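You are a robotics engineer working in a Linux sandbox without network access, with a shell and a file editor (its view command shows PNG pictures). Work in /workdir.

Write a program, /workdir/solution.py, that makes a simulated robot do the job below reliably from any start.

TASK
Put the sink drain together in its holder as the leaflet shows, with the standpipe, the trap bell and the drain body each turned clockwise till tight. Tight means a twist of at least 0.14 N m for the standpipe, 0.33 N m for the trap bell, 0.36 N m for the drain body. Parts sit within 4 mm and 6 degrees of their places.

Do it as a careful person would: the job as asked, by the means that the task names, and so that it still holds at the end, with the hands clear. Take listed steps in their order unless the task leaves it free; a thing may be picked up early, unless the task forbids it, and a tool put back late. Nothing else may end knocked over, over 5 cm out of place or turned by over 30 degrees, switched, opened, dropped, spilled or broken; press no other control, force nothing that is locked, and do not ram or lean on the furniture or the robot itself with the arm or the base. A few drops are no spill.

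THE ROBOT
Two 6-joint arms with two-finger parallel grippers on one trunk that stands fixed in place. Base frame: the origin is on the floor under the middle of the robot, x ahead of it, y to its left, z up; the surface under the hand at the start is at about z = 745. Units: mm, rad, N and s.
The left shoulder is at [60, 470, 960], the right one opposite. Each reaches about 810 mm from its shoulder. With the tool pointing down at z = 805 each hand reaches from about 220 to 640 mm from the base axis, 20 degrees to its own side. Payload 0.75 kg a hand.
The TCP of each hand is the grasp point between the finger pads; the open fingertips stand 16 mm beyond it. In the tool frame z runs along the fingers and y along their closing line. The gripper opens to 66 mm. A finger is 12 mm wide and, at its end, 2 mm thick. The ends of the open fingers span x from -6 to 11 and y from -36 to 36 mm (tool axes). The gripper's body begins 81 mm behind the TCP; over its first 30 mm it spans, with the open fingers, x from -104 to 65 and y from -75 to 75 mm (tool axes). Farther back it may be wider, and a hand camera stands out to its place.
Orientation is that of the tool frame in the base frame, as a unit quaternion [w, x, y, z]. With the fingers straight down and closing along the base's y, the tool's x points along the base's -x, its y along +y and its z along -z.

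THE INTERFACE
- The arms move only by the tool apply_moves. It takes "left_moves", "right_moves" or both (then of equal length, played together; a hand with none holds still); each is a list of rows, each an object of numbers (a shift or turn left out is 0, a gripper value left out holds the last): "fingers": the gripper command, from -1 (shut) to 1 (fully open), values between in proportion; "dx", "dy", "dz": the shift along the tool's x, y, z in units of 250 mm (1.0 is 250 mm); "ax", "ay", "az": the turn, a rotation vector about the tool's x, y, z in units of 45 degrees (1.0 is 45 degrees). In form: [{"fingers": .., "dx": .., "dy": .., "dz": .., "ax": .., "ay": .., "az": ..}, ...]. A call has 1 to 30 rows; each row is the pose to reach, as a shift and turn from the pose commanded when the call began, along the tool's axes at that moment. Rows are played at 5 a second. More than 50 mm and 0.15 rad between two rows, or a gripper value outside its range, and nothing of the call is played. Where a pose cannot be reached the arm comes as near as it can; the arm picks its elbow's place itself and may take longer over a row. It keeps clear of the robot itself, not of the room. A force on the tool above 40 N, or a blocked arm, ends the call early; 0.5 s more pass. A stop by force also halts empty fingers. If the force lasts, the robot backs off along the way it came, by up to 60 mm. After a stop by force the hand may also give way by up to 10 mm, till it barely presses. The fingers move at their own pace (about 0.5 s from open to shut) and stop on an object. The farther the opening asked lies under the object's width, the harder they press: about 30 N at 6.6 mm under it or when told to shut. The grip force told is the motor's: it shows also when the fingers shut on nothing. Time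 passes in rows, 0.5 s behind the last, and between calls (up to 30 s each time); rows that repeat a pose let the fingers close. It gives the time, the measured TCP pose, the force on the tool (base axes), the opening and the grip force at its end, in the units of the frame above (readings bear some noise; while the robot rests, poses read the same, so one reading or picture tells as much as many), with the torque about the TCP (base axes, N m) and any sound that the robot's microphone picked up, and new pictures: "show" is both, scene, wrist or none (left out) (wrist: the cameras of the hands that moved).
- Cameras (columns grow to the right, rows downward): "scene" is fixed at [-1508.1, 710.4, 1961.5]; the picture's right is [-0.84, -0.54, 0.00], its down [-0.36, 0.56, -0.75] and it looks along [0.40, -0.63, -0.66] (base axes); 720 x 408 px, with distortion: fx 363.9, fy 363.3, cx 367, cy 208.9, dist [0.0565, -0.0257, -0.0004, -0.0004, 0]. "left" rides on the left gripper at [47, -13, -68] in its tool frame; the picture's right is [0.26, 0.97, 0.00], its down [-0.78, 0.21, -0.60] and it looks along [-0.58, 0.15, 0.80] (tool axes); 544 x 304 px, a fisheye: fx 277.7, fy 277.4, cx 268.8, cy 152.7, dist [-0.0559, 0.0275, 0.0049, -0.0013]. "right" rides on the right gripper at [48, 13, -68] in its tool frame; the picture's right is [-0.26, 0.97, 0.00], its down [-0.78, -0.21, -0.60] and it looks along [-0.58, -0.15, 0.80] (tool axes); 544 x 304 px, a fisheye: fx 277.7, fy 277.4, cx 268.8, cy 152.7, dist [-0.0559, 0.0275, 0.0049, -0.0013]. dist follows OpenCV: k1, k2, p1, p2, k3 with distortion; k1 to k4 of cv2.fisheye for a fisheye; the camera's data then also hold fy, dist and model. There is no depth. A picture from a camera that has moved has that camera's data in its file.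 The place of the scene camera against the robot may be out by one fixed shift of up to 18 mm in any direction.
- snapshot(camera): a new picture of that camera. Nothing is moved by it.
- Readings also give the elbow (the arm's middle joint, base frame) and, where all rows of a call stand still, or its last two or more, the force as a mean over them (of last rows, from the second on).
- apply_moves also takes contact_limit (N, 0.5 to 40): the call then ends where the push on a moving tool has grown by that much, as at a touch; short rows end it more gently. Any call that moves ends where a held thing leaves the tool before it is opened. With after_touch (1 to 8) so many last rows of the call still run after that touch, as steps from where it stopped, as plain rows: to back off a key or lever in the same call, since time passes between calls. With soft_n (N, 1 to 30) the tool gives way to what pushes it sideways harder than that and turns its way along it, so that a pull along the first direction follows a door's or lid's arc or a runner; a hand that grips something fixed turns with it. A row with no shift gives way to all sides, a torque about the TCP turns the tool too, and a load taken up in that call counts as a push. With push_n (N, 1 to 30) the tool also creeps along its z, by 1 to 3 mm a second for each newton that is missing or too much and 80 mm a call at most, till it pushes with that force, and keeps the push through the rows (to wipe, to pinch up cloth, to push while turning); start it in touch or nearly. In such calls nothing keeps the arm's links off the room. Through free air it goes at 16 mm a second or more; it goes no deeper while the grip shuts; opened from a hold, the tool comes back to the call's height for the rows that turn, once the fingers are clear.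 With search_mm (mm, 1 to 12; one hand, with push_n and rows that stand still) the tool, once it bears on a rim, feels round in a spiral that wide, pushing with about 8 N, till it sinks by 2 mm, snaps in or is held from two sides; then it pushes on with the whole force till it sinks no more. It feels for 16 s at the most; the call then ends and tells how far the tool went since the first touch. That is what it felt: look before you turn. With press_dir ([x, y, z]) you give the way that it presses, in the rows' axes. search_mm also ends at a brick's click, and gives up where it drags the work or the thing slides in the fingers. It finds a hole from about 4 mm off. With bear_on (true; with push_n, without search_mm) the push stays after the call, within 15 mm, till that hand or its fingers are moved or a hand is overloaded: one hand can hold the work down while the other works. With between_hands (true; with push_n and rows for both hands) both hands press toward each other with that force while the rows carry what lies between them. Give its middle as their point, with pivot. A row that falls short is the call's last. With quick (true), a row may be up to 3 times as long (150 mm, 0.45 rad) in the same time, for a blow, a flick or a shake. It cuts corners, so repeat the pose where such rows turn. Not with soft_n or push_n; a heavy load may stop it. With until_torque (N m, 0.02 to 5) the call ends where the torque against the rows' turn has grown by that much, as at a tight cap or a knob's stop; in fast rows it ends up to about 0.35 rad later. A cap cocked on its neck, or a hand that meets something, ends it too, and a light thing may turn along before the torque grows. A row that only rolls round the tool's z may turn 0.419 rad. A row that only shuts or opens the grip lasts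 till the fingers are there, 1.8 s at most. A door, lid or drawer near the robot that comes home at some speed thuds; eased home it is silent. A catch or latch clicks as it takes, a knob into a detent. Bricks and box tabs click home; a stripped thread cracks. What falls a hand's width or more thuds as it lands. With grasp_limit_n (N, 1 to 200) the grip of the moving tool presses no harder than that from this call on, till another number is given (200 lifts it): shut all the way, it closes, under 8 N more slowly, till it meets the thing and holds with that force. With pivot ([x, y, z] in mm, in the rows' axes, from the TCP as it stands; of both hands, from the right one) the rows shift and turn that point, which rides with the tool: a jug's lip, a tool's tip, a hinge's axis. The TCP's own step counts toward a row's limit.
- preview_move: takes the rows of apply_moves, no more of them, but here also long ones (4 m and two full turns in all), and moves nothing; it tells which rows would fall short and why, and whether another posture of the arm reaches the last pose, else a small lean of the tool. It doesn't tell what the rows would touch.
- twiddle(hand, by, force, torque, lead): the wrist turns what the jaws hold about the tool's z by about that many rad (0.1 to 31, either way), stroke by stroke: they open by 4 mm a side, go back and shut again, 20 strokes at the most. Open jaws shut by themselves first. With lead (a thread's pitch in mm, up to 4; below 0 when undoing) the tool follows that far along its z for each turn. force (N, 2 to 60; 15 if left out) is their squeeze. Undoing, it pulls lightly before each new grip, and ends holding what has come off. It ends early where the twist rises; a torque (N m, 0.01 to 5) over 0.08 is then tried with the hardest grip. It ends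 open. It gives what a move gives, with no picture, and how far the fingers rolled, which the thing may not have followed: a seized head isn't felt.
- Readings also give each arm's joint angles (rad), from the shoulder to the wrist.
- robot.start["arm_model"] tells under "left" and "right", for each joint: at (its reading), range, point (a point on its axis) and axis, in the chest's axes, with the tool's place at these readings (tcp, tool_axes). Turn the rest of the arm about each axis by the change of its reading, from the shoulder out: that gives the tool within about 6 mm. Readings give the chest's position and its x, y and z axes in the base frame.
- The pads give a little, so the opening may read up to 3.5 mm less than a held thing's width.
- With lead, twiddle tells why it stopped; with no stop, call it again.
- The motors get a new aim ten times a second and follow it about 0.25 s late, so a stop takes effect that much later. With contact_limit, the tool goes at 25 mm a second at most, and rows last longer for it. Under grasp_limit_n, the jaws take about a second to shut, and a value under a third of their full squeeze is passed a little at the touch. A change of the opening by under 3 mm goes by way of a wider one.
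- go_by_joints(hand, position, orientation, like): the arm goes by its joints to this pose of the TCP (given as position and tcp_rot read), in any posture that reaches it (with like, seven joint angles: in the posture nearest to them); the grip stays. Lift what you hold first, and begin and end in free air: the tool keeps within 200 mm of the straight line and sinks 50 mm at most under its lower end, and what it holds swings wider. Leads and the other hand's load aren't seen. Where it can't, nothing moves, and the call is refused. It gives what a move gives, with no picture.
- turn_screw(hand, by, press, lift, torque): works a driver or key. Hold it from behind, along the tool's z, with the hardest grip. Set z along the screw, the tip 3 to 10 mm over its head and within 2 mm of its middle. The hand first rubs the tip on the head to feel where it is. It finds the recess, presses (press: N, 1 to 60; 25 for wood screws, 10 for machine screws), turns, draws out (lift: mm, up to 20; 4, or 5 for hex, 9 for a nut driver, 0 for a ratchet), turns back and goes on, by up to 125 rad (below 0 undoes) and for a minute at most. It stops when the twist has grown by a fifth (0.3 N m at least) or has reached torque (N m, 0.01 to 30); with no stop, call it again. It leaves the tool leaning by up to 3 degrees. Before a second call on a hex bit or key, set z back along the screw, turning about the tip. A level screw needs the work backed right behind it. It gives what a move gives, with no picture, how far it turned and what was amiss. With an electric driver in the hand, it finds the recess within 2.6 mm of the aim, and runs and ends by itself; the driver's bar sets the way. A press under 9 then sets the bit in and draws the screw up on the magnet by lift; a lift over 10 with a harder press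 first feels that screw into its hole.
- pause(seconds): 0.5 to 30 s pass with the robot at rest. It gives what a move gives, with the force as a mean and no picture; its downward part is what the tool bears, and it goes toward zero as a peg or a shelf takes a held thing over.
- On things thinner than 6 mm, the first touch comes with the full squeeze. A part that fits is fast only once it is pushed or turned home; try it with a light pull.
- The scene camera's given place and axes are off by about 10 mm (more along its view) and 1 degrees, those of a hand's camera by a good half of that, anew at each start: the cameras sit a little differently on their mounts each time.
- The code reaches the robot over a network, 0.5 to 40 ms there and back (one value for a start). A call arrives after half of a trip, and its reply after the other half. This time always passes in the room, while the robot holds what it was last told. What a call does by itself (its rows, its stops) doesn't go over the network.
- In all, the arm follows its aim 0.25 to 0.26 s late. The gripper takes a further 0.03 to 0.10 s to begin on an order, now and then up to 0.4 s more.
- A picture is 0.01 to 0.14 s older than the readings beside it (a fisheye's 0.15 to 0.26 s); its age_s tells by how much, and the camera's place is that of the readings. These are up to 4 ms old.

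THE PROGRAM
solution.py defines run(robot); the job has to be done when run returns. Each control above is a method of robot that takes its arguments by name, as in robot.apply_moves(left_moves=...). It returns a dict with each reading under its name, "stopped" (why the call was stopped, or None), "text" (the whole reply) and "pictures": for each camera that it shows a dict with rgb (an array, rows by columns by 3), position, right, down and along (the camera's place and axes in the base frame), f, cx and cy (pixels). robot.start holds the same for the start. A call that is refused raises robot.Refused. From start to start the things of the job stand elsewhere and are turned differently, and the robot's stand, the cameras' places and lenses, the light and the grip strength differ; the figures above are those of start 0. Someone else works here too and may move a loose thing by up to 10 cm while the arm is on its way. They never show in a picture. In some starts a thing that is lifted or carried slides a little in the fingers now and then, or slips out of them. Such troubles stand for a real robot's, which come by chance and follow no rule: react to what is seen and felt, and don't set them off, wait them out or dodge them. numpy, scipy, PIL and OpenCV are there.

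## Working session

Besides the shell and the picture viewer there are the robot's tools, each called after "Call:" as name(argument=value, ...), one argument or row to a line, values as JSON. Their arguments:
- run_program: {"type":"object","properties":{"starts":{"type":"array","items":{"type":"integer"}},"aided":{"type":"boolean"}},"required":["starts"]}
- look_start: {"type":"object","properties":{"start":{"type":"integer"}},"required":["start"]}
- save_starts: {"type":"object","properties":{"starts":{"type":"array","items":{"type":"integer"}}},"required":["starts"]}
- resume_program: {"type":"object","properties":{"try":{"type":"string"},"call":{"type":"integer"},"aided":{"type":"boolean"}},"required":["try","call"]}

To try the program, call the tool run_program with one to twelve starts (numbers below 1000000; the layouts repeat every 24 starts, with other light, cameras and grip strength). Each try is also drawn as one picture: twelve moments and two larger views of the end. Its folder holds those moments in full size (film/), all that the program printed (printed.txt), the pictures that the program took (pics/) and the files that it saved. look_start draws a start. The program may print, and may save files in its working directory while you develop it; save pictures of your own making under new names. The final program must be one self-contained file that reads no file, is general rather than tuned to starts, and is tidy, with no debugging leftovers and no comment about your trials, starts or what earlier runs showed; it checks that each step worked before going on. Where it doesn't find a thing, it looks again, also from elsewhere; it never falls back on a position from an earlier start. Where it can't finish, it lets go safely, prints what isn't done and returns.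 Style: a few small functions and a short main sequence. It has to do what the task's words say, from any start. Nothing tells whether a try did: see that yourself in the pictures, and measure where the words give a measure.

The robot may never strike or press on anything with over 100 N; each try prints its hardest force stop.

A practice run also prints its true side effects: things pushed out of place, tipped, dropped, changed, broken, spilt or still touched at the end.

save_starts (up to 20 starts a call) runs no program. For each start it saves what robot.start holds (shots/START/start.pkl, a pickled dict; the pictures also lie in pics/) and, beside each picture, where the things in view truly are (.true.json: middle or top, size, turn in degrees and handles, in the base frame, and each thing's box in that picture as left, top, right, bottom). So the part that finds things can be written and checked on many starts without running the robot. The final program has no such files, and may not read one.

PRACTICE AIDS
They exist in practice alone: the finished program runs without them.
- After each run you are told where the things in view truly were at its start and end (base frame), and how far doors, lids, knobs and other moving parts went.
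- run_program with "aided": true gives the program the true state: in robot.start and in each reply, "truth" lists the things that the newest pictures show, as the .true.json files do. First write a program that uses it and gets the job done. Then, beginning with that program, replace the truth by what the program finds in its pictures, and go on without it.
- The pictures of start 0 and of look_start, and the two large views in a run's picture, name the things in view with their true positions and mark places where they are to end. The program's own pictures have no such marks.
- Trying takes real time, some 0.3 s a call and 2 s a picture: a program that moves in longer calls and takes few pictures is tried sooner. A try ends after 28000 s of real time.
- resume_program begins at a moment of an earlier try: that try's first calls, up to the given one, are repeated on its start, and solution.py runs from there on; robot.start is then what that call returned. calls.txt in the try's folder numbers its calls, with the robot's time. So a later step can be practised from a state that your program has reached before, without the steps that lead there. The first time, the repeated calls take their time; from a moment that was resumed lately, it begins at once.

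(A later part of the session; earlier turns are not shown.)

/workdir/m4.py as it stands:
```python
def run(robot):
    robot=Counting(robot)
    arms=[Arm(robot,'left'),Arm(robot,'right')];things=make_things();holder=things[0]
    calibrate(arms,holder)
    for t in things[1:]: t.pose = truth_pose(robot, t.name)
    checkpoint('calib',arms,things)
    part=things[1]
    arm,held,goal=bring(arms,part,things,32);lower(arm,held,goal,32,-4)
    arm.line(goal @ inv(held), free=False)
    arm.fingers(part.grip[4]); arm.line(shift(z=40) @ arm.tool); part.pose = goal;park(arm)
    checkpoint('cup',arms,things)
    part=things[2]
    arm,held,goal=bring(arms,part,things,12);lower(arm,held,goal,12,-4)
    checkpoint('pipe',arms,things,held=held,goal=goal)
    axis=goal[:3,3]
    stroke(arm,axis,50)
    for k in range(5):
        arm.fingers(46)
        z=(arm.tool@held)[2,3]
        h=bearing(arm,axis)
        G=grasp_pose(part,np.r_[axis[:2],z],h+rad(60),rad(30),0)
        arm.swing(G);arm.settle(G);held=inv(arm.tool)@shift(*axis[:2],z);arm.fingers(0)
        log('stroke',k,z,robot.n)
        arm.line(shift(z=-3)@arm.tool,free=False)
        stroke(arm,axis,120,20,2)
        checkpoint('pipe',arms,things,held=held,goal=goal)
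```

Call:
run_program(
  starts=[0],
  aided=true,
)

```text
start 0: the program ran to its end; ended at 375 s after 192 calls; force stops 0; side effects: dr pipe is still touched; picture: runs/009_start0/film.png
truly, at the start (base frame, mm): trap cup middle [439.0, 241.0, 778.0], turned -63.0 degrees; gasket middle [332.0, -247.0, 759.0], turned -71.0 degrees; strainer basket middle [485.0, -254.0, 763.0], turned -119.0 degrees; splash guard middle [289.0, -50.0, 758.0], turned 99.0 degrees; standpipe middle [438.0, -141.0, 767.0], turned 175.0 degrees; trap bell middle [295.0, 65.0, 774.0], turned -94.0 degrees; drain body middle [647.0, -311.0, 792.0], turned -16.0 degrees; gasket rest middle [332.0, -247.0, 751.0], turned -71.0 degrees; leaflet middle [716.0, 66.0, 878.0], turned -85.0 degrees; valve plate middle [361.0, -515.0, 750.0], turned -90.0 degrees; dark post middle [525.0, -555.0, 824.0], turned -90.0 degrees; pale post middle [585.0, -555.0, 827.0], turned -90.0 degrees
truly, at the end (base frame, mm): trap cup middle [441.0, -23.0, 790.0], turned -90.0 degrees; gasket middle [332.0, -247.0, 759.0], turned -71.0 degrees; strainer basket middle [485.0, -254.0, 763.0], turned -119.0 degrees; splash guard middle [289.0, -50.0, 758.0], turned 99.0 degrees; standpipe middle [441.0, -9.0, 812.0], turned -130.0 degrees; trap bell middle [295.0, 65.0, 774.0], turned -94.0 degrees; drain body middle [647.0, -311.0, 792.0], turned -16.0 degrees; gasket rest middle [332.0, -247.0, 751.0], turned -71.0 degrees; leaflet middle [716.0, 66.0, 878.0], turned -85.0 degrees
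) 31.70
   60.00 [0.55 0.71 0.27] [ 0.25 -0.17  0.17] (0.01 0.02) (7.20 6.20 -5.20) 31.70
   80.00 [ 0.2  -0.01 -0.13] [ 0.24 -0.16  0.38] (0.11 -0.06) (-7.70 -12.40 2.20) 31.40
   100.00 [ 1.08 -0.26 -0.08] [ 0.4  -0.11  0.52] (0.14 -0.13) (-8.80 -14.30 3.30) 31.40
   120.00 [ 0.74 -0.07 -0.38] [0.34 0.01 0.55] (0.17 -0.13) (-8.70 -16.30 2.80) 31.40
stroke 1 785.13 140
   20.00 [ 0.01  0.44 -0.24] [ 0.07  0.28 -0.56] (0.14 0.01) (9.10 7.10 1.00) 30.60
   40.00 [-0.04  0.37 -0.3 ] [ 0.1   0.23 -0.39] (0.11 0.00) (7.00 4.70 2.20) 30.60
   60.00 [-0.2   0.64 -0.35] [ 0.3   0.15 -0.24] (0.03 -0.03) (7.10 5.60 0.70) 30.60
   80.00 [-1.02 -0.23 -0.63] [ 0.26 -0.16 -0.4 ] (0.10 -0.01) (-9.00 -12.80 4.60) 30.60
   100.00 [-0.44  0.42 -0.59] [ 0.39 -0.36 -0.29] (0.10 -0.03) (-7.20 -12.70 4.70) 30.70
   120.00 [-0.4   0.69 -0.75] [ 0.41 -0.17 -0.29] (0.15 -0.11) (-9.60 -16.40 4.40) 30.40
stroke 2 778.85 156
   20.00 [ 0.06  0.54 -0.15] [-0.08  0.11  0.04] (0.15 0.02) (12.40 10.00 -2.60) 30.20
   40.00 [ 0.04  0.22 -0.  ] [ 0.31  0.39 -0.05] (0.14 -0.07) (10.80 10.70 -4.90) 29.80
   60.00 [ 0.12  0.41 -0.02] [ 0.26  0.41 -0.29] (-0.03 0.04) (8.40 8.20 -3.50) 29.80
   80.00 [-0.77 -0.17 -0.57] [ 0.21  0.02 -0.08] (0.10 -0.02) (-7.40 -11.80 3.30) 29.80
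   100.00 [-0.07 -0.17 -0.21] [ 0.59  0.16 -0.16] (0.13 -0.05) (-6.90 -13.80 2.20) 29.80
   120.00 [-0.07 -0.15 -0.53] [ 0.63  0.03 -0.31] (0.19 -0.15) (-8.30 -16.80 3.40) 29.80
stroke 3 776.99 169
   20.00 [ 0.75  0.67 -0.15] [-0.06  0.11 -0.08] (0.16 0.01) (8.80 5.40 4.30) 30.10
   40.00 [ 0.83  0.96 -0.48] [0.22 0.22 0.46] (0.13 -0.02) (6.40 3.60 5.60) 30.20
   60.00 [ 0.74  0.96 -0.39] [0.12 0.13 0.16] (-0.01 0.01) (2.00 2.30 4.10) 30.10
   80.00 [ 0.68  0.69 -0.48] [0.12 0.08 0.11] (0.08 0.00) (-6.60 -11.00 5.20) 30.10
   100.00 [ 0.77  0.48 -0.5 ] [ 0.23 -0.07  0.51] (0.13 -0.02) (-7.20 -12.80 5.90) 30.10
   120.00 [ 0.47  0.33 -0.83] [0.16 0.37 0.4 ] (0.19 -0.10) (-10.20 -16.70 6.50) 30.10
stroke 4 774.58 185
   20.00 [ 0.44  0.86 -0.22] [0.15 0.12 0.34] (0.17 0.00) (7.50 5.30 8.10) 30.80
   40.00 [ 0.55  1.01 -0.36] [0.08 0.13 0.11] (0.09 0.03) (7.80 5.10 6.60) 30.80
   60.00 [ 0.95  1.22 -0.57] [-0.11 -0.14  0.51] (0.14 -0.17) (4.10 3.40 8.10) 30.80
   80.00 [ 0.99  1.12 -0.84] [ 0.56 -0.48  0.42] (0.10 0.06) (-7.20 -11.00 9.00) 30.80
   100.00 [ 0.69  0.72 -0.91] [ 0.34 -0.08  0.62] (0.13 -0.04) (-6.30 -12.80 9.30) 30.50
   120.00 [ 0.9   0.57 -1.18] [ 0.24 -0.11  0.89] (0.15 -0.12) (-9.10 -16.70 10.60) 30.50
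```

```bash
cd /workdir; ls; ls src runs; wc -l src/*.py exp.py m4.py; cat mk.sh
```

```text
cam.py
dev.py
err1.py
err2.py
err3.py
exp.py
fing.py
kin.py
lib0.py
lib1.py
m.py
m1.py
m2.py
m3.py
m4.py
met.pkl
met.py
met1.py
met2.pkl
met2.py
met3.pkl
met3.py
met4.pkl
mk.sh
mont.py
pics
runs
shots
solution.py
src
start0
v
runs:
002_start1
003_start0
004_start0
005_start0
005_start1
005_start4
006_start0
007_start0
008_start0
009_start0

src:
a_core.py
b_vision.py
c_calib.py
d_plan.py
y_dev.py
z_log.py
  221 src/a_core.py
  214 src/b_vision.py
  103 src/c_calib.py
  119 src/d_plan.py
   45 src/y_dev.py
    7 src/z_log.py
   55 exp.py
   26 m4.py
  790 total
#!/bin/bash
cd /workdir; cat src/[a-z]_*.py > dev.py; cat dev.py $1 > solution.py
if [ -n "$2" ]; then python3 -c "print('CKPT=%r'%open('$2','rb').read().hex())" >> solution.py; else echo "CKPT=None" >> solution.py; fi
python3 -c "import solution"
```

```bash
cd /workdir; cat src/a_core.py
```

```text
"""Assembles the sink drain in its holder with two soft arms, guided by the hand cameras.

Poses are 4 x 4 matrices in the base frame (mm, rad). A part's frame lies in the middle of its
underside, with z up and x along its spout or bar.
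"""
from dataclasses import dataclass, field

import cv2
import numpy as np
from numpy import radians as rad
from numpy.linalg import inv, norm
from scipy.optimize import least_squares
from scipy.spatial.transform import Rotation

TABLE = 745.0


class Failure(Exception):
    """A step could not be done."""


# ---------------------------------------------------------------- geometry

def rot_z(a):
    return np.array([[np.cos(a), -np.sin(a), 0], [np.sin(a), np.cos(a), 0], [0, 0, 1]])


def rot_y(a):
    return np.array([[np.cos(a), 0, np.sin(a)], [0, 1, 0], [-np.sin(a), 0, np.cos(a)]])


def pose(R=np.eye(3), p=(0, 0, 0)):
    T = np.eye(4)
    T[:3, :3], T[:3, 3] = R, p
    return T


def shift(x=0, y=0, z=0):
    return pose(p=(x, y, z))


def spin(a):
    return pose(rot_z(a))


def from_vec(v):
    """The pose for a shift and a rotation vector."""
    return pose(cv2.Rodrigues(np.array(v[3:], float))[0], v[:3])


def to_vec(T):
    return np.r_[T[:3, 3], Rotation.from_matrix(T[:3, :3]).as_rotvec()]


def apply(T, points):
    return points @ T[:3, :3].T + T[:3, 3]


def wrap(a):
    return (a + np.pi) % (2 * np.pi) - np.pi


def yaw_of(T):
    return np.arctan2(T[1, 0], T[0, 0])


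def tilt_of(T):
    return np.arccos(np.clip(T[2, 2], -1, 1))


def leaning(heading, lean):
    """The tool's axes with the fingers down, leaning forward toward the heading."""
    return rot_z(heading) @ rot_y(np.pi - lean)


# ---------------------------------------------------------------- arms

class Linkage:
    """An arm's kinematics. Its errors: joint offsets, shoulder place, link lengths, camera mount."""
    SPREAD = np.r_[rad([.8, .8, .8, 2.5, 2.5, 2.5]), [1.5, 1.5, 3], [1, 1, 1], [5, 5, 5], rad([.6, .6, .6])]

    def __init__(self, side, errors=np.zeros(18)):
        self.offsets, self.mount = errors[:6], from_vec(errors[12:])
        self.shoulder = [60, 470 if side == 'left' else -470, 960] + errors[6:9]
        self.upper, self.fore, self.hand = [300, 300, 199.7] + errors[9:12]

    def forward(self, q):
        q = q + self.offsets
        upper = rot_z(q[0]) @ rot_y(q[1])
        fore = upper @ rot_y(q[2])
        R = fore @ rot_z(q[3]) @ rot_y(q[4]) @ rot_z(q[5])
        return pose(R, self.shoulder + upper @ [60, 0, self.upper] + fore[:, 2] * self.fore + R[:, 2] * self.hand)

    def inverse(self, T, reach=602):
        """The joint angles for a tool pose, or None if it is out of reach."""
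        wrist = T[:3, 3] - self.hand * T[:3, 2] - self.shoulder
        if not 230 < norm(wrist) < reach:
            return None
        upper, crank = np.hypot(60, self.upper), np.arctan2(60, self.upper)
        bend = np.arccos(min(1, (wrist @ wrist - upper ** 2 - self.fore ** 2) / (2 * upper * self.fore)))
        rise = np.arctan2(norm(wrist[:2]), wrist[2]) - np.angle(upper + self.fore * np.exp(1j * bend))
        waist = np.arctan2(wrist[1], wrist[0])
        M = (rot_z(waist) @ rot_y(rise + bend)).T @ T[:3, :3]
        q = np.array([waist, rise - crank, bend + crank, np.arctan2(M[1, 2], M[0, 2]),
                      np.arccos(M[2, 2]), np.arctan2(M[2, 1], -M[2, 0])]) - self.offsets
        inside = q[1] < 1.15 and abs(q[3]) < 1.7 and .25 < q[4] < 2.1 and abs(q[5]) < 2.85
        return q if inside else None


class Arm:
    """One arm. It keeps track of its command and of how far beyond its goal each joint must be sent."""
    PLAY = np.array([2.5, 18, 6, 3, 3, 3]) * 1e-3  # half the slack that friction gives each joint
    LEVER = np.array([600, 600, 350, 200, 200, 60])

    def __init__(self, robot, side):
        self.robot, self.side = robot, side
        self.nominal = self.model = Linkage(side)
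        self.signs = np.array([-1, 1, 1, -1, 1, -1]) if side == 'left' else np.ones(6)
        self.read(robot.start)
        self.camera = inv(self.nominal.forward(self.q)) @ camera_pose(robot.start['pictures'][side])
        self.lead = np.array([-self.PLAY, self.PLAY]) - [0, .028, .006, 0, 0, 0]
        self.way = np.zeros(6, int)
        self.reset()

    @property
    def tool(self):
        return self.model.forward(self.q)

    def read(self, reply):
        """Takes in a reply; the joint readings are sharpened by the steadier reading of the tool's pose."""
        self.reply, self.width = reply, reply[self.side + '_gripper_width']
        q = np.delete(reply[self.side + '_joint angles'], 2) * self.signs
        turn = Rotation.from_quat(np.roll(reply[self.side + '_tcp_rot'], -1)).as_matrix()
        back = inv(pose(turn, reply[self.side + '_position']))
        miss = [to_vec(back @ self.nominal.forward(q + d)) / [.15, .15, .15, .001, .001, .001]
                for d in np.r_[np.zeros((1, 6)), np.eye(6) * .001]]
        J = (miss[1:] - miss[0]).T
        self.q = q - .001 * np.linalg.solve(J.T @ J + np.eye(6), J.T @ miss[0])

    def reset(self):
        """Makes the command known again, by an absolute move to where the arm stands."""
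        self.command = self.q + self.lead.mean(0)
        T = self.nominal.forward(self.command)
        quaternion = np.roll(Rotation.from_matrix(T[:3, :3]).as_quat(), 1)
        self.read(self.robot.go_by_joints(hand=self.side, position=T[:3, 3].tolist(), orientation=quaternion.tolist()))
        self.goal = self.q

    def send(self, commands, width=None, **options):
        """Plays joint commands as rows; tells whether all of them were played."""
        for first in range(0, len(commands), 30):
            back, rows = inv(self.nominal.forward(self.command)), []
            for q in commands[first:first + 30]:
                step = to_vec(back @ self.nominal.forward(q)) / ([250] * 3 + [np.pi / 4] * 3)
                rows.append(dict(zip(('dx', 'dy', 'dz', 'ax', 'ay', 'az'), step.tolist())))
                if width is not None:
                    rows[-1]['fingers'] = min(1.0, width / 33 - 1)
            self.read(self.robot.apply_moves(**{self.side + '_moves': rows}, **options))
            self.command = q
            if self.reply['stopped'] or 'out of reach' in self.reply['text']:
                log('cut short', self.side, self.reply['stopped'], [k for k in self.reply['text'].split('\n') if 'reach' in k])
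                self.reset()
                return False
        return True

    def follow(self, goals, free=True, width=None, hold=2, **options):
        """Moves through joint goals, leading each joint by its friction. In free air it learns that lead."""
        before, commands, joints = self.q, [], np.arange(6)
        for q in goals:
            step = (q - self.goal) * self.LEVER
            self.way = np.where(abs(step) > .2, step > 0, self.way)
            commands.append(q + self.lead[self.way, joints])
            self.goal = np.where(abs(step) > .2, q, self.goal)
        rest = [self.goal + self.lead.mean(0)] if free else []  # with no load on their friction, joints don't creep
        done = self.send(commands + commands[-1:] * hold + rest, width, **options)
        if done and free:
            lead, slid = commands[-1] - self.q, abs(self.q - before) > .0015
            beyond = (lead - self.lead[self.way, joints]) * (2 * self.way - 1) > 0
            self.lead[self.way, joints] = np.where(slid | beyond, lead, self.lead[self.way, joints])
            far = abs(self.q - before) > .06
            self.lead[1 - self.way, joints] = np.where(far, lead - 1.7 * self.PLAY * (2 * self.way - 1),
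                                                       self.lead[1 - self.way, joints])
            self.goal = self.q
        return done

    def solve(self, T):
        q = self.model.inverse(T, 604.5)
        if q is None:
            raise Failure(f'the {self.side} arm cannot reach {T[:3, 3].round()}')
        return q

    def swing(self, T, **options):
        """Goes to a pose with all joints turning evenly."""
        start, end = self.goal, self.solve(T)
        way = [self.nominal.forward(q) for q in np.linspace(start, end, 9)]
        steps = [to_vec(inv(a) @ b) for a, b in zip(way, way[1:])]
        count = int(8 * max(max(norm(v[:3]) / 25, norm(v[3:]) / .09) for v in steps)) + 1
        return self.follow(np.linspace(start, end, count + 1)[1:], **options)

    def line(self, T, step=12, **options):
        """Goes to a pose in a straight line, by so many mm a row."""
        start = self.model.forward(self.goal)
        v = to_vec(inv(start) @ T)
        count = int(max(norm(v[:3]) / step, norm(v[3:]) / .08)) + 1
        return self.follow([self.solve(start @ from_vec(v * (k + 1) / count)) for k in range(count)], **options)

    def settle(self, T, tolerance=.8):
        """Corrects the command in free air till the tool stands at the pose."""
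        for _ in range(6):
            miss = to_vec(inv(T) @ self.tool)
            if norm(miss[:3]) < tolerance and norm(miss[3:]) < .012 * tolerance:
                break
            self.follow([self.solve(T)])

    def fingers(self, width, **options):
        self.send([self.command] * 3, width, **options)

    def look(self):
        self.send([self.command], show='wrist')
        return View(self, self.reply['pictures'][self.side])
```

```bash
cd /workdir; cat src/b_vision.py
```

```text
# ---------------------------------------------------------------- shapes

def arc(r, z, count=40, gap=0.0):
    """Points and tangents of a level circle that leaves a gap about its x axis."""
    a = gap + (2 * np.pi - 2 * gap) * (np.arange(count) + .5) / count
    return np.c_[r * np.cos(a), r * np.sin(a), z + 0 * a, -np.sin(a), np.cos(a), 0 * a]


def line(a, b, count=8):
    a, b = np.array(a, float), np.array(b, float)
    return np.c_[a + np.outer((np.arange(count) + .5) / count, b - a), np.tile((b - a) / norm(b - a), (count, 1))]


def flanks(r, low, high, eye, count=7):
    """The two outlines of an upright cylinder."""
    toward, half = np.arctan2(eye[1], eye[0]), np.arccos(min(1, r / norm(eye[:2])))
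    return np.vstack([line([r * np.cos(a), r * np.sin(a), low], [r * np.cos(a), r * np.sin(a), high], count)
                      for a in (toward - half, toward + half)])


def disc(r, low, high, eye, count=40):
    """The outline of a thin disc; of a hole in it, with low and high swapped."""
    edge = arc(r, high, count)
    edge[edge[:, :2] @ eye[:2] > r * r, 2] = low
    return edge


def holder_edges(eye):
    corners = np.array([(78, 68), (-78, 68), (-78, -68), (78, -68)])
    sides = list(zip(corners, np.roll(corners, 1, 0)))
    return ([line([*a, 10.7], [*b, 10.7], 16) for a, b in sides]
            + [line([*a, 0], [*b, 0], 12) for a, b in sides if (a + b) @ (2 * eye[:2] - a - b) > 6000]
            + [line([47, y, 33.5], [59, y, 33.5], 3) for y in (-14.6, 14.6)]
            + [arc(62, 33.5, 48, .3), arc(48, 33.5, 40, .4), arc(62, 10.7, 32, .4), arc(48, 11, 24, .5),
               flanks(62, 11, 33, eye, 3)])


def cup_edges(eye):
    return [arc(45, 66), arc(42, 66), arc(54.2, 50), arc(10.9, 41, 12), arc(8.6, 41, 12), arc(45.8, 0, 30, .6),
            flanks(45.8, 2, 46, eye)]


def pipe_edges(eye):
    return [arc(16.3, 44, 24), arc(12.2, 44, 20), arc(16.2, 0, 24), flanks(16.2, 0, 44, eye)]


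def bell_edges(eye):
    return [arc(28.4, 43.3, 36), arc(28.4, 0, 36), flanks(28.4, 0, 43, eye)]


def gasket_edges(eye):
    return [disc(54.3, 0, 5, eye, 48), disc(46.9, 5, 0, eye, 48)]


def body_edges(eye):
    return [arc(60, 95, 48), arc(48.4, 95), arc(54.9, 0), arc(54.9, 14.6, 30), flanks(46.2, 20, 80, eye, 10)]


def basket_edges(eye):
    return [arc(46.1, 36, 44), arc(37.7, 36)]


def guard_edges(eye):
    return [disc(45.3, 0, 7.3, eye, 56), arc(9.3, 27, 12)]


@dataclass(eq=False)
class Thing:
    name: str
    edges: callable  # the edges that an eye in the thing's frame may see
    tubes: list  # its solid, as (inner radius, outer radius, bottom, top)
    grip: tuple = None  # distance from its axis, height, place along the finger, width there, jaws' opening
    seat: float = 0  # its height over the table once it is in place
    pose: np.ndarray = None

    def hides(self, points, eye, margin=-.5):
        """Which points it hides from the eye, all in its own frame."""
        ray, hidden = eye - points, np.zeros(len(points), bool)
        nearest = -(points[:, :2] * ray[:, :2]).sum(1) / (ray[:, :2] ** 2).sum(1)
        for inner, outer, low, high in self.tubes:
            ends = np.sort(np.clip(([[low + .3], [high - .3]] - points[:, 2]) / ray[:, 2], 0, 1), 0)
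            r = [norm(points[:, :2] + t[:, None] * ray[:, :2], axis=1) for t in (*ends, np.clip(nearest, *ends))]
            hidden |= (ends[1] > ends[0]) & (r[2] < outer + margin) & (np.maximum(r[0], r[1]) > inner - margin)
        return hidden


def make_things():
    return [Thing('holder', holder_edges, [(48, 62, 10, 33.5)]),
            Thing('trap cup', cup_edges, [(42, 45.5, 0, 66), (42, 54.2, 46, 50), (0, 43, 0, 30)],
                  (43.5, 61, 9, 4, 22), 12),
            Thing('standpipe', pipe_edges, [(0, 16.2, 0, 44)], (0, 35, 5, 32, 50), 48),
            Thing('trap bell', bell_edges, [(0, 28.4, 0, 43.3)], (0, 36, 8, 57, 66), 50),
            Thing('gasket', gasket_edges, [(47, 54.3, 0, 5)], (50.6, 4, 12, 7, 24), 60),
            Thing('drain body', body_edges, [(48.4, 60, 92, 95), (0, 46.2, 0, 92), (0, 54.9, 0, 14.6)],
                  (54, 93, 8, 12, 30), 65),
            Thing('strainer basket', basket_edges, [(0, 38, 0, 34)], (0, 29, 7, 2, 22), 115),
            Thing('splash guard', guard_edges, [(0, 9.3, 7, 27), (0, 45, 0, 7)], (0, 20, 9, 18, 40), 152)]


# ---------------------------------------------------------------- seeing

FINGER = np.array([(x, y, z) for z, back, front, thick in ((16.5, -3, 9, 2.5), (-42, -12, 25, 22), (-56, -15, 33, 30))
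                   for x in (back, front) for y in (0, thick)])


def camera_pose(picture):
    axes = np.array([picture['right'], picture['down'], picture['along']]).T
    return pose(Rotation.from_matrix(axes).as_matrix(), picture['position'])


def sample(image, pixels):
    flat = pixels.astype(np.float32).reshape(len(pixels), -1, 2)
    values = cv2.remap(image, flat, None, cv2.INTER_LINEAR)
    return values.reshape(pixels.shape[:-1] + image.shape[2:])


class View:
    """A hand camera's picture, with the posture that it was taken in."""

    def __init__(self, arm, picture):
        self.arm, self.q, self.width, self.lens = arm, arm.q, arm.width, picture
        self.image = picture['rgb'].astype(np.float32)
        self.place()
        self.free = np.zeros(self.image.shape[:2], np.uint8)
        self.free[3:-3, 22:-22] = 1
        self.cover(arm.tool, arm.width)

    def place(self):
        self.camera = self.arm.model.forward(self.q) @ self.arm.camera @ self.arm.model.mount

    def cover(self, tool, width):
        """Marks where the fingers of a hand block the picture."""
        for side in (1, -1):
            corners = apply(tool, (FINGER + [0, width / 2, 0]) * [1, side, 1])
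            points = np.linspace(corners[:, None], corners[None], 6).reshape(-1, 3)
            hull = cv2.convexHull(self.project(points).astype(np.int32))
            cv2.fillConvexPoly(self.free, hull, 0)
            cv2.polylines(self.free, [hull], True, 0, 8 if self.arm.model is not self.arm.nominal else 36)

    def project(self, points):
        p, lens = apply(inv(self.camera), points), self.lens
        r = np.hypot(p[..., 0], p[..., 1]) + 1e-9
        angle = np.arctan2(r, p[..., 2])
        scale = angle * np.polyval([*lens['dist'][::-1], 1], angle ** 2) / r
        return p[..., :2] * scale[..., None] * [lens['f'], lens['fy']] + [lens['cx'], lens['cy']]

    def sees(self, pixels):
        return sample(self.free, pixels) > 0

    def outline(self, thing, T, others=()):
        """The points of the thing's edges that nothing hides, in its frame, and their normals in the picture."""
        eye = (inv(T) @ self.camera)[:3, 3]
        edges = np.vstack(thing.edges(eye))
        edges = edges[~thing.hides(edges[:, :3], eye)]
        for other in others:
            if other is not thing:
                back = inv(other.pose)
                edges = edges[~other.hides(apply(back @ T, edges[:, :3]), (back @ self.camera)[:3, 3], 1.5)]
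        along = self.project(apply(T, edges[:, :3] + .1 * edges[:, 3:])) - self.project(apply(T, edges[:, :3]))
        return edges[:, :3], along[:, ::-1] * [1, -1] / (norm(along, axis=1)[:, None] + 1e-9)

    def snap(self, pixels, normals, span):
        """The best edge within a span along each normal: its offset and how clear it is (0 to 1)."""
        s = np.arange(-span - 1, span + 1.1, .5)
        across = normals[:, None, None, ::-1] * [1, -1] * np.array([-1.5, 0, 1.5])[:, None]
        colours = sample(self.image, pixels[:, None, None] + s[:, None, None] * normals[:, None, None] + across).mean(2)
        g = norm(colours[:, 2:] - colours[:, :-2], axis=2)
        peaks = (g[:, 1:-1] >= g[:, 2:]) & (g[:, 1:-1] > g[:, :-2])
        best = (peaks * np.sqrt(g[:, 1:-1]) * np.exp(-(s[2:-2] / span) ** 2)).argmax(1)
        a, b, c = (g[np.arange(len(g)), best + k] for k in range(3))
        offset = s[best + 2] + np.clip(.25 * (a - c) / np.minimum(a - 2 * b + c, -1e-6), -.5, .5)
        return offset, np.clip((b - 1.5) / 6, 0, 1) * peaks.any(1)

    def agreement(self, pixels, normals, blur=1.5):
        """How well the picture's edges run along the given ones at each pixel (-1 to 1)."""
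        smooth = cv2.GaussianBlur(self.image, (0, 0), blur)
        gx, gy = (sample(cv2.Sobel(smooth, -1, *order) / 8, pixels) for order in ((1, 0), (0, 1)))
        nx, ny = normals[..., :1], normals[..., 1:]
        on, off = norm(gx * nx + gy * ny, axis=-1), norm(gy * nx - gx * ny, axis=-1)
        return (on - 1.5 * off) / (on + 1.5 * off + 6 / blur) * self.sees(pixels)


@dataclass
class Fit:
    pose: np.ndarray
    information: np.ndarray  # of a small shift and turn in the thing's frame
    quality: float  # the share of its visible outline that lies on edges
    count: int


def fit(thing, T, views, spread, others=(), spans=(6, 4, 3, 2, 2)):
    """Pulls a thing's outline onto the pictures' edges, starting at a pose that is off by about the spread."""
    start, prior = T, np.diag(1 / np.square(spread))
    nudges = [from_vec(v) for v in np.diag([.1, .1, .1, .001, .001, .001])]
    for span in spans:
        rows = [np.zeros((0, 8))]
        for view in views:
            points, normals = view.outline(thing, T, others)
            pixels = view.project(apply(T, points))
            seen = view.sees(pixels) if len(points) else np.zeros(0, bool)
            if seen.any():
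                points, normals, pixels = points[seen], normals[seen], pixels[seen]
                J = [((view.project(apply(T @ N, points)) - pixels) * normals).sum(1) for N in nudges]
                rows.append(np.c_[np.transpose(J) / [.1, .1, .1, .001, .001, .001], *view.snap(pixels, normals, span)])
        rows = np.vstack(rows)
        J, offset, clear, step = rows[:, :6], rows[:, 6], rows[:, 7], np.zeros(6)
        for scale in (.7, .5, .35):
            weight = clear / (1 + ((offset - J @ step) / (scale * span)) ** 2) ** 2
            information = J.T * weight @ J
            step = np.linalg.solve(information + prior, J.T * weight @ offset - prior @ to_vec(inv(start) @ T))
        T = T @ from_vec(step)
    return Fit(T, information, (clear * (abs(offset - J @ step) < .9)).sum() / max(len(J), 1), len(J))
```

```bash
cd /workdir; cat src/c_calib.py src/d_plan.py
```

```text
# ---------------------------------------------------------------- calibration

def viewpoint(arm, target, distance, swing=0.0, lean=0.0, roll=0.0):
    """A reachable tool pose that shows the target just ahead of the fingertips, leaning no less than asked."""
    heading = np.arctan2(*(target - arm.model.shoulder)[1::-1]) + swing
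    for extra in rad([0, 5, 10, 15, 20, 25, 30, 35, 40, 45, 50, -5, -10, -15, -20, -25, -30]):
        R = leaning(heading, lean + extra) @ rot_z(roll)
        T = pose(R, target - R @ ([48, 0, -68] + distance * np.array([-.47, 0, .88])))
        if arm.model.inverse(T, 595) is not None:
            return T
    return None


def spot_holder(view, holder, guess, reach):
    """Searches round a guess for the wooden holder and fits its pose as this view sees it."""
    grid = np.mgrid[-reach:reach + 1:4, -reach:reach + 1:4, 0:1].reshape(3, -1).T
    ring = view.project(apply(guess, arc(55, 33.5, 16, .5)[:, :3]) + grid[:, None])
    r, g, b = np.moveaxis(sample(view.image, ring), -1, 0)
    wooden = ((r > 1.35 * b + 10) & (g > 1.15 * b) & (r > .98 * g)).mean(1)
    fits = []
    grid = grid[wooden > max(.4, wooden.max() - .3)]
    if len(grid):
        points, normals = view.outline(holder, shift(*grid.mean(0)) @ guess)
        for height in (-15, 0, 15):
            middle = guess[:3, 3] + grid
            toward = view.camera[:3, 3] - middle
            moves = grid + toward * height / toward[:, 2:]
            score = view.agreement(view.project(apply(guess, points) + moves[:, None]), normals, 2).mean(1)
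            T = shift(*moves[score.argmax()]) @ guess
            fits.append(fit(holder, T, [view], [30, 30, 30, .1, .1, .1], spans=(10, 8, 6, 5, 4, 3, 3, 2, 2)))
    good = [f for f in fits if f.count > 90 and f.quality > .65]
    return max(good, key=lambda f: f.quality, default=None)


class Calibration:
    """Finds the holder's place and both arms' errors from views of the holder."""
    SLACK = np.diag(np.square([.4, .4, .4, .002, .002, .002]))

    def __init__(self, arms, holder):
        self.arms, self.holder, self.sightings = arms, holder, []
        self.state = np.zeros(39)

    def unpack(self, state):
        models = {arm: Linkage(arm.side, errors * Linkage.SPREAD) for arm, errors in zip(self.arms, state[3:].reshape(2, 18))}
        return models, shift(490 + 100 * state[0], 100 * state[1], TABLE) @ spin(.2 * state[2] - np.pi / 2)

    def misses(self, state):
        models, holder = self.unpack(state)
        misses = [state]
        for view, seen, weight in self.sightings:
            model = models[view.arm]
            misses.append(weight @ to_vec(inv(model.forward(view.q) @ view.arm.camera @ model.mount @ seen) @ holder))
        return np.concatenate(misses)

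    def add(self, view, found):
        weight = np.linalg.cholesky(inv(2 * inv(found.information) + self.SLACK)).T
        self.sightings.append((view, inv(view.camera) @ found.pose, weight))
        self.state = least_squares(self.misses, self.state, loss='soft_l1', f_scale=2, max_nfev=12).x
        models, self.holder.pose = self.unpack(self.state)
        view.arm.model = models[view.arm]
        for arm in self.arms:
            if arm.model is not arm.nominal:
                arm.model = models[arm]


VIEWPOINTS = [(300, 0, 5, 0), (250, 0, 30, 0), (230, -30, 15, 30), (200, 30, 25, -35), (190, -25, 38, -25),
              (200, 25, 38, 30), (190, 0, 5, 60), (190, 0, 5, -60), (175, -35, 25, 0), (175, 35, 25, 0)]


def park(arm):
    if arm.tool[2, 3] < 960:
        arm.line(shift(z=965 - arm.tool[2, 3]) @ arm.tool) if arm.model.inverse(shift(z=965 - arm.tool[2, 3]) @ arm.tool) is not None else None
    side = np.sign(arm.model.shoulder[1])
    arm.swing(pose(leaning(-side * .35, 0), [340, side * 370, 1000]))


def calibrate(arms, holder):
    calibration, views = Calibration(arms, holder), []
    for arm in arms:
        park(arm)
    for arm in arms:
        count = 0
        for distance, *angles in VIEWPOINTS:
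            guess = calibration.unpack(calibration.state)[1]
            T = viewpoint(arm, guess[:3, 3] + [0, 0, 20], distance, *rad(angles))
            if T is None or (holder.pose is None and distance < 230):
                continue
            arm.swing(T, width=66)
            views.append(arm.look())
            found = spot_holder(views[-1], holder, guess, 160 if holder.pose is None else 70 if count < 2 else 20)
            log('holder', arm.side, T[:3, 3], found and (found.quality, found.count, to_vec(inv(guess) @ found.pose) * [1, 1, 1, 57, 57, 57]))
            if found:
                calibration.add(views[-1], found)
                count += 1
        park(arm)
        if count < 5:
            raise Failure(f'the {arm.side} hand does not find the holder')
    for view in views:
        view.place()
    log('calib', holder.pose[:3, 3], np.degrees(yaw_of(holder.pose)), calibration.state[3:].reshape(2, 18), np.std(calibration.misses(calibration.state)[39:]))
    return views


# ---------------------------------------------------------------- planning

def block(xs, ys, zs):
    return np.array([(x, y, z) for x in xs for y in ys for z in zs], float)


GRIPPER = np.vstack([block((-28, 0, 32), np.linspace(-75, 75, 9), (-76, -108)),
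                     block((45, 65), (-30, -10, 10, 30), (-58, -76, -95)),
                     block((-104, -75, -50), (-22, 0, 22), (-92, -130)),
                     block((-30, 30), (-30, 30), (-140, -180, -220))])


def hand_points(width):
    finger = np.linspace(FINGER[:4], FINGER[4:8], 5).reshape(-1, 3)
    finger = np.vstack([finger, FINGER[8:]]) + [0, width / 2, 0]
    return np.vstack([GRIPPER, finger, finger * [1, -1, 1]])


def clearance(points, things):
    """The least distance from the points to the things, each taken as a solid cylinder."""
    least = 100.0
    for thing in things:
        if thing.pose is not None:
            p = apply(inv(thing.pose), points.reshape(-1, 3))
            for radius, top in BULK[thing.name]:
                least = min(least, np.maximum(norm(p[:, :2], axis=1) - radius, p[:, 2] - top).min())
    return least


BULK = {'holder': [(62, 34), (100, 11)], 'trap cup': [(54, 66), (82, 32)], 'standpipe': [(17, 44)],
        'trap bell': [(29, 58)], 'gasket': [(55, 5), (70, 0)], 'drain body': [(60, 95)],
        'strainer basket': [(46, 36)], 'splash guard': [(46, 8), (10, 27)]}


def bearing(arm, point):
    return np.arctan2(*(point - arm.model.shoulder)[1::-1])


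def grasp_pose(part, middle, heading, lean, side):
    """The tool pose that holds an upright part from a heading, on its left (1) or right (-1) rim."""
    radius, height, along = part.grip[:3]
    R = leaning(heading, lean)
    return pose(R, middle + rot_z(heading) @ [0, side * radius, height] - R @ [3, 0, along])


def raised(arm, T, z):
    """The pose lifted to a height, and drawn toward the shoulder if that is needed to reach it."""
    T = shift(z=max(0, z - T[2, 3])) @ T
    wrist = T[:3, 3] - arm.model.hand * T[:3, 2] - arm.model.shoulder
    over = max(0, norm(wrist[:2]) - np.sqrt(600 ** 2 - wrist[2] ** 2))
    return shift(*(-over * wrist[:2] / norm(wrist[:2]))) @ T


def travel(arm, T, things, load=None, width=None):
    """Goes up, across and down to a pose, as low as leaves room above the things."""
    points = hand_points(max(arm.width, width or 0))
    if load is not None:
        points = np.vstack([points, load])
    here, options = arm.model.forward(arm.goal), []
    for z in np.arange(min(here[2, 3], T[2, 3]), 1040, 15):
        ends = raised(arm, here, z), raised(arm, T, z)
        a, b = (arm.model.inverse(end, 604.5) for end in ends)
        if a is not None and b is not None:
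            swept = np.array([apply(arm.model.forward(q), points) for q in np.linspace(a, b, 25)])
            options.append((min(clearance(swept, things), swept[..., 2].min() - TABLE, 22), -z, ends))
            if options[-1][0] >= 22:
                break
    if not options:
        raise Failure(f'the {arm.side} arm finds no way to {T[:3, 3].round()}')
    start, end = max(options, key=lambda option: option[:2])[2]
    if norm(start - here) > 1:
        arm.line(start, 15)
    arm.swing(end, width=width)
    if norm(end - T) > 1:
        arm.line(T, 15)


def room(arm, T, part, things, rise):
    """How comfortable a grasp pose is: what is left of reach and of clearance; None if it is impossible."""
    above = shift(z=rise) @ T
    if arm.model.inverse(T, 601) is None or arm.model.inverse(above, 602) is None:
        return None
    points = apply(T, hand_points(part.grip[4]))
    gap = min(clearance(points, things), points[:len(GRIPPER), 2].min() - TABLE)
    spare = 602 - norm(above[:3, 3] - arm.model.hand * above[:3, 2] - arm.model.shoulder)
    return None if gap < 3 else min(gap, 25) + .6 * min(spare, 20)


def plan_grasp(arms, part, goal, things):
    """The best way to take a part to its goal: arm, heading at the part, heading at the goal, lean, side."""
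    others = [t for t in things if t is not part]
    loose = [t for t in others if t.pose is not None and norm(t.pose[:2, 3] - goal[:2, 3]) > 20]
    keyed, plans = part.name in ('trap cup', 'strainer basket'), []
    for arm in arms:
        for lean in rad(np.arange(15, 56, 5)):
            for side in (1, -1) if part.grip[0] else (0,):
                def rate(T, heading, around, rise):
                    return room(arm, grasp_pose(part, T[:3, 3], heading, lean, side), part, around, rise)
                sweep = rad(np.arange(-80, 81, 10))
                takes = bearing(arm, part.pose[:3, 3]) + sweep
                if part.name == 'strainer basket':
                    takes = yaw_of(part.pose) + np.array([0, np.pi])
                if part.name == 'gasket':
                    takes = np.array([yaw_of(part.pose) + k * np.pi / 2 + d for k in range(4) for d in rad([-12, 0, 12] if k % 2 else [-30, -15, 0, 15, 30])])
                takes = [(r - 4 * abs(wrap(h - bearing(arm, part.pose[:3, 3]))), h) for h in takes if (r := rate(part.pose, h, others, 30)) is not None]
                if not keyed and takes:
                    takes = [max(takes)]
                for ease, take in takes:
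                    puts = [take + yaw_of(goal) - yaw_of(part.pose)] if keyed else bearing(arm, goal[:3, 3]) + sweep
                    if part.name == 'strainer basket':
                        puts.append(puts[0] + np.pi)
                    for put in puts:
                        if (r := rate(goal, put, loose, 40)) is not None:
                            plans.append((ease + r - 4 * abs(wrap(put - bearing(arm, goal[:3, 3]))) - 30 * abs(lean - .45), arm, take, put, lean, side))
    if not plans:
        raise Failure(f'no hand can take the {part.name} to its place')
    return max(plans, key=lambda plan: plan[0])[1:]
```

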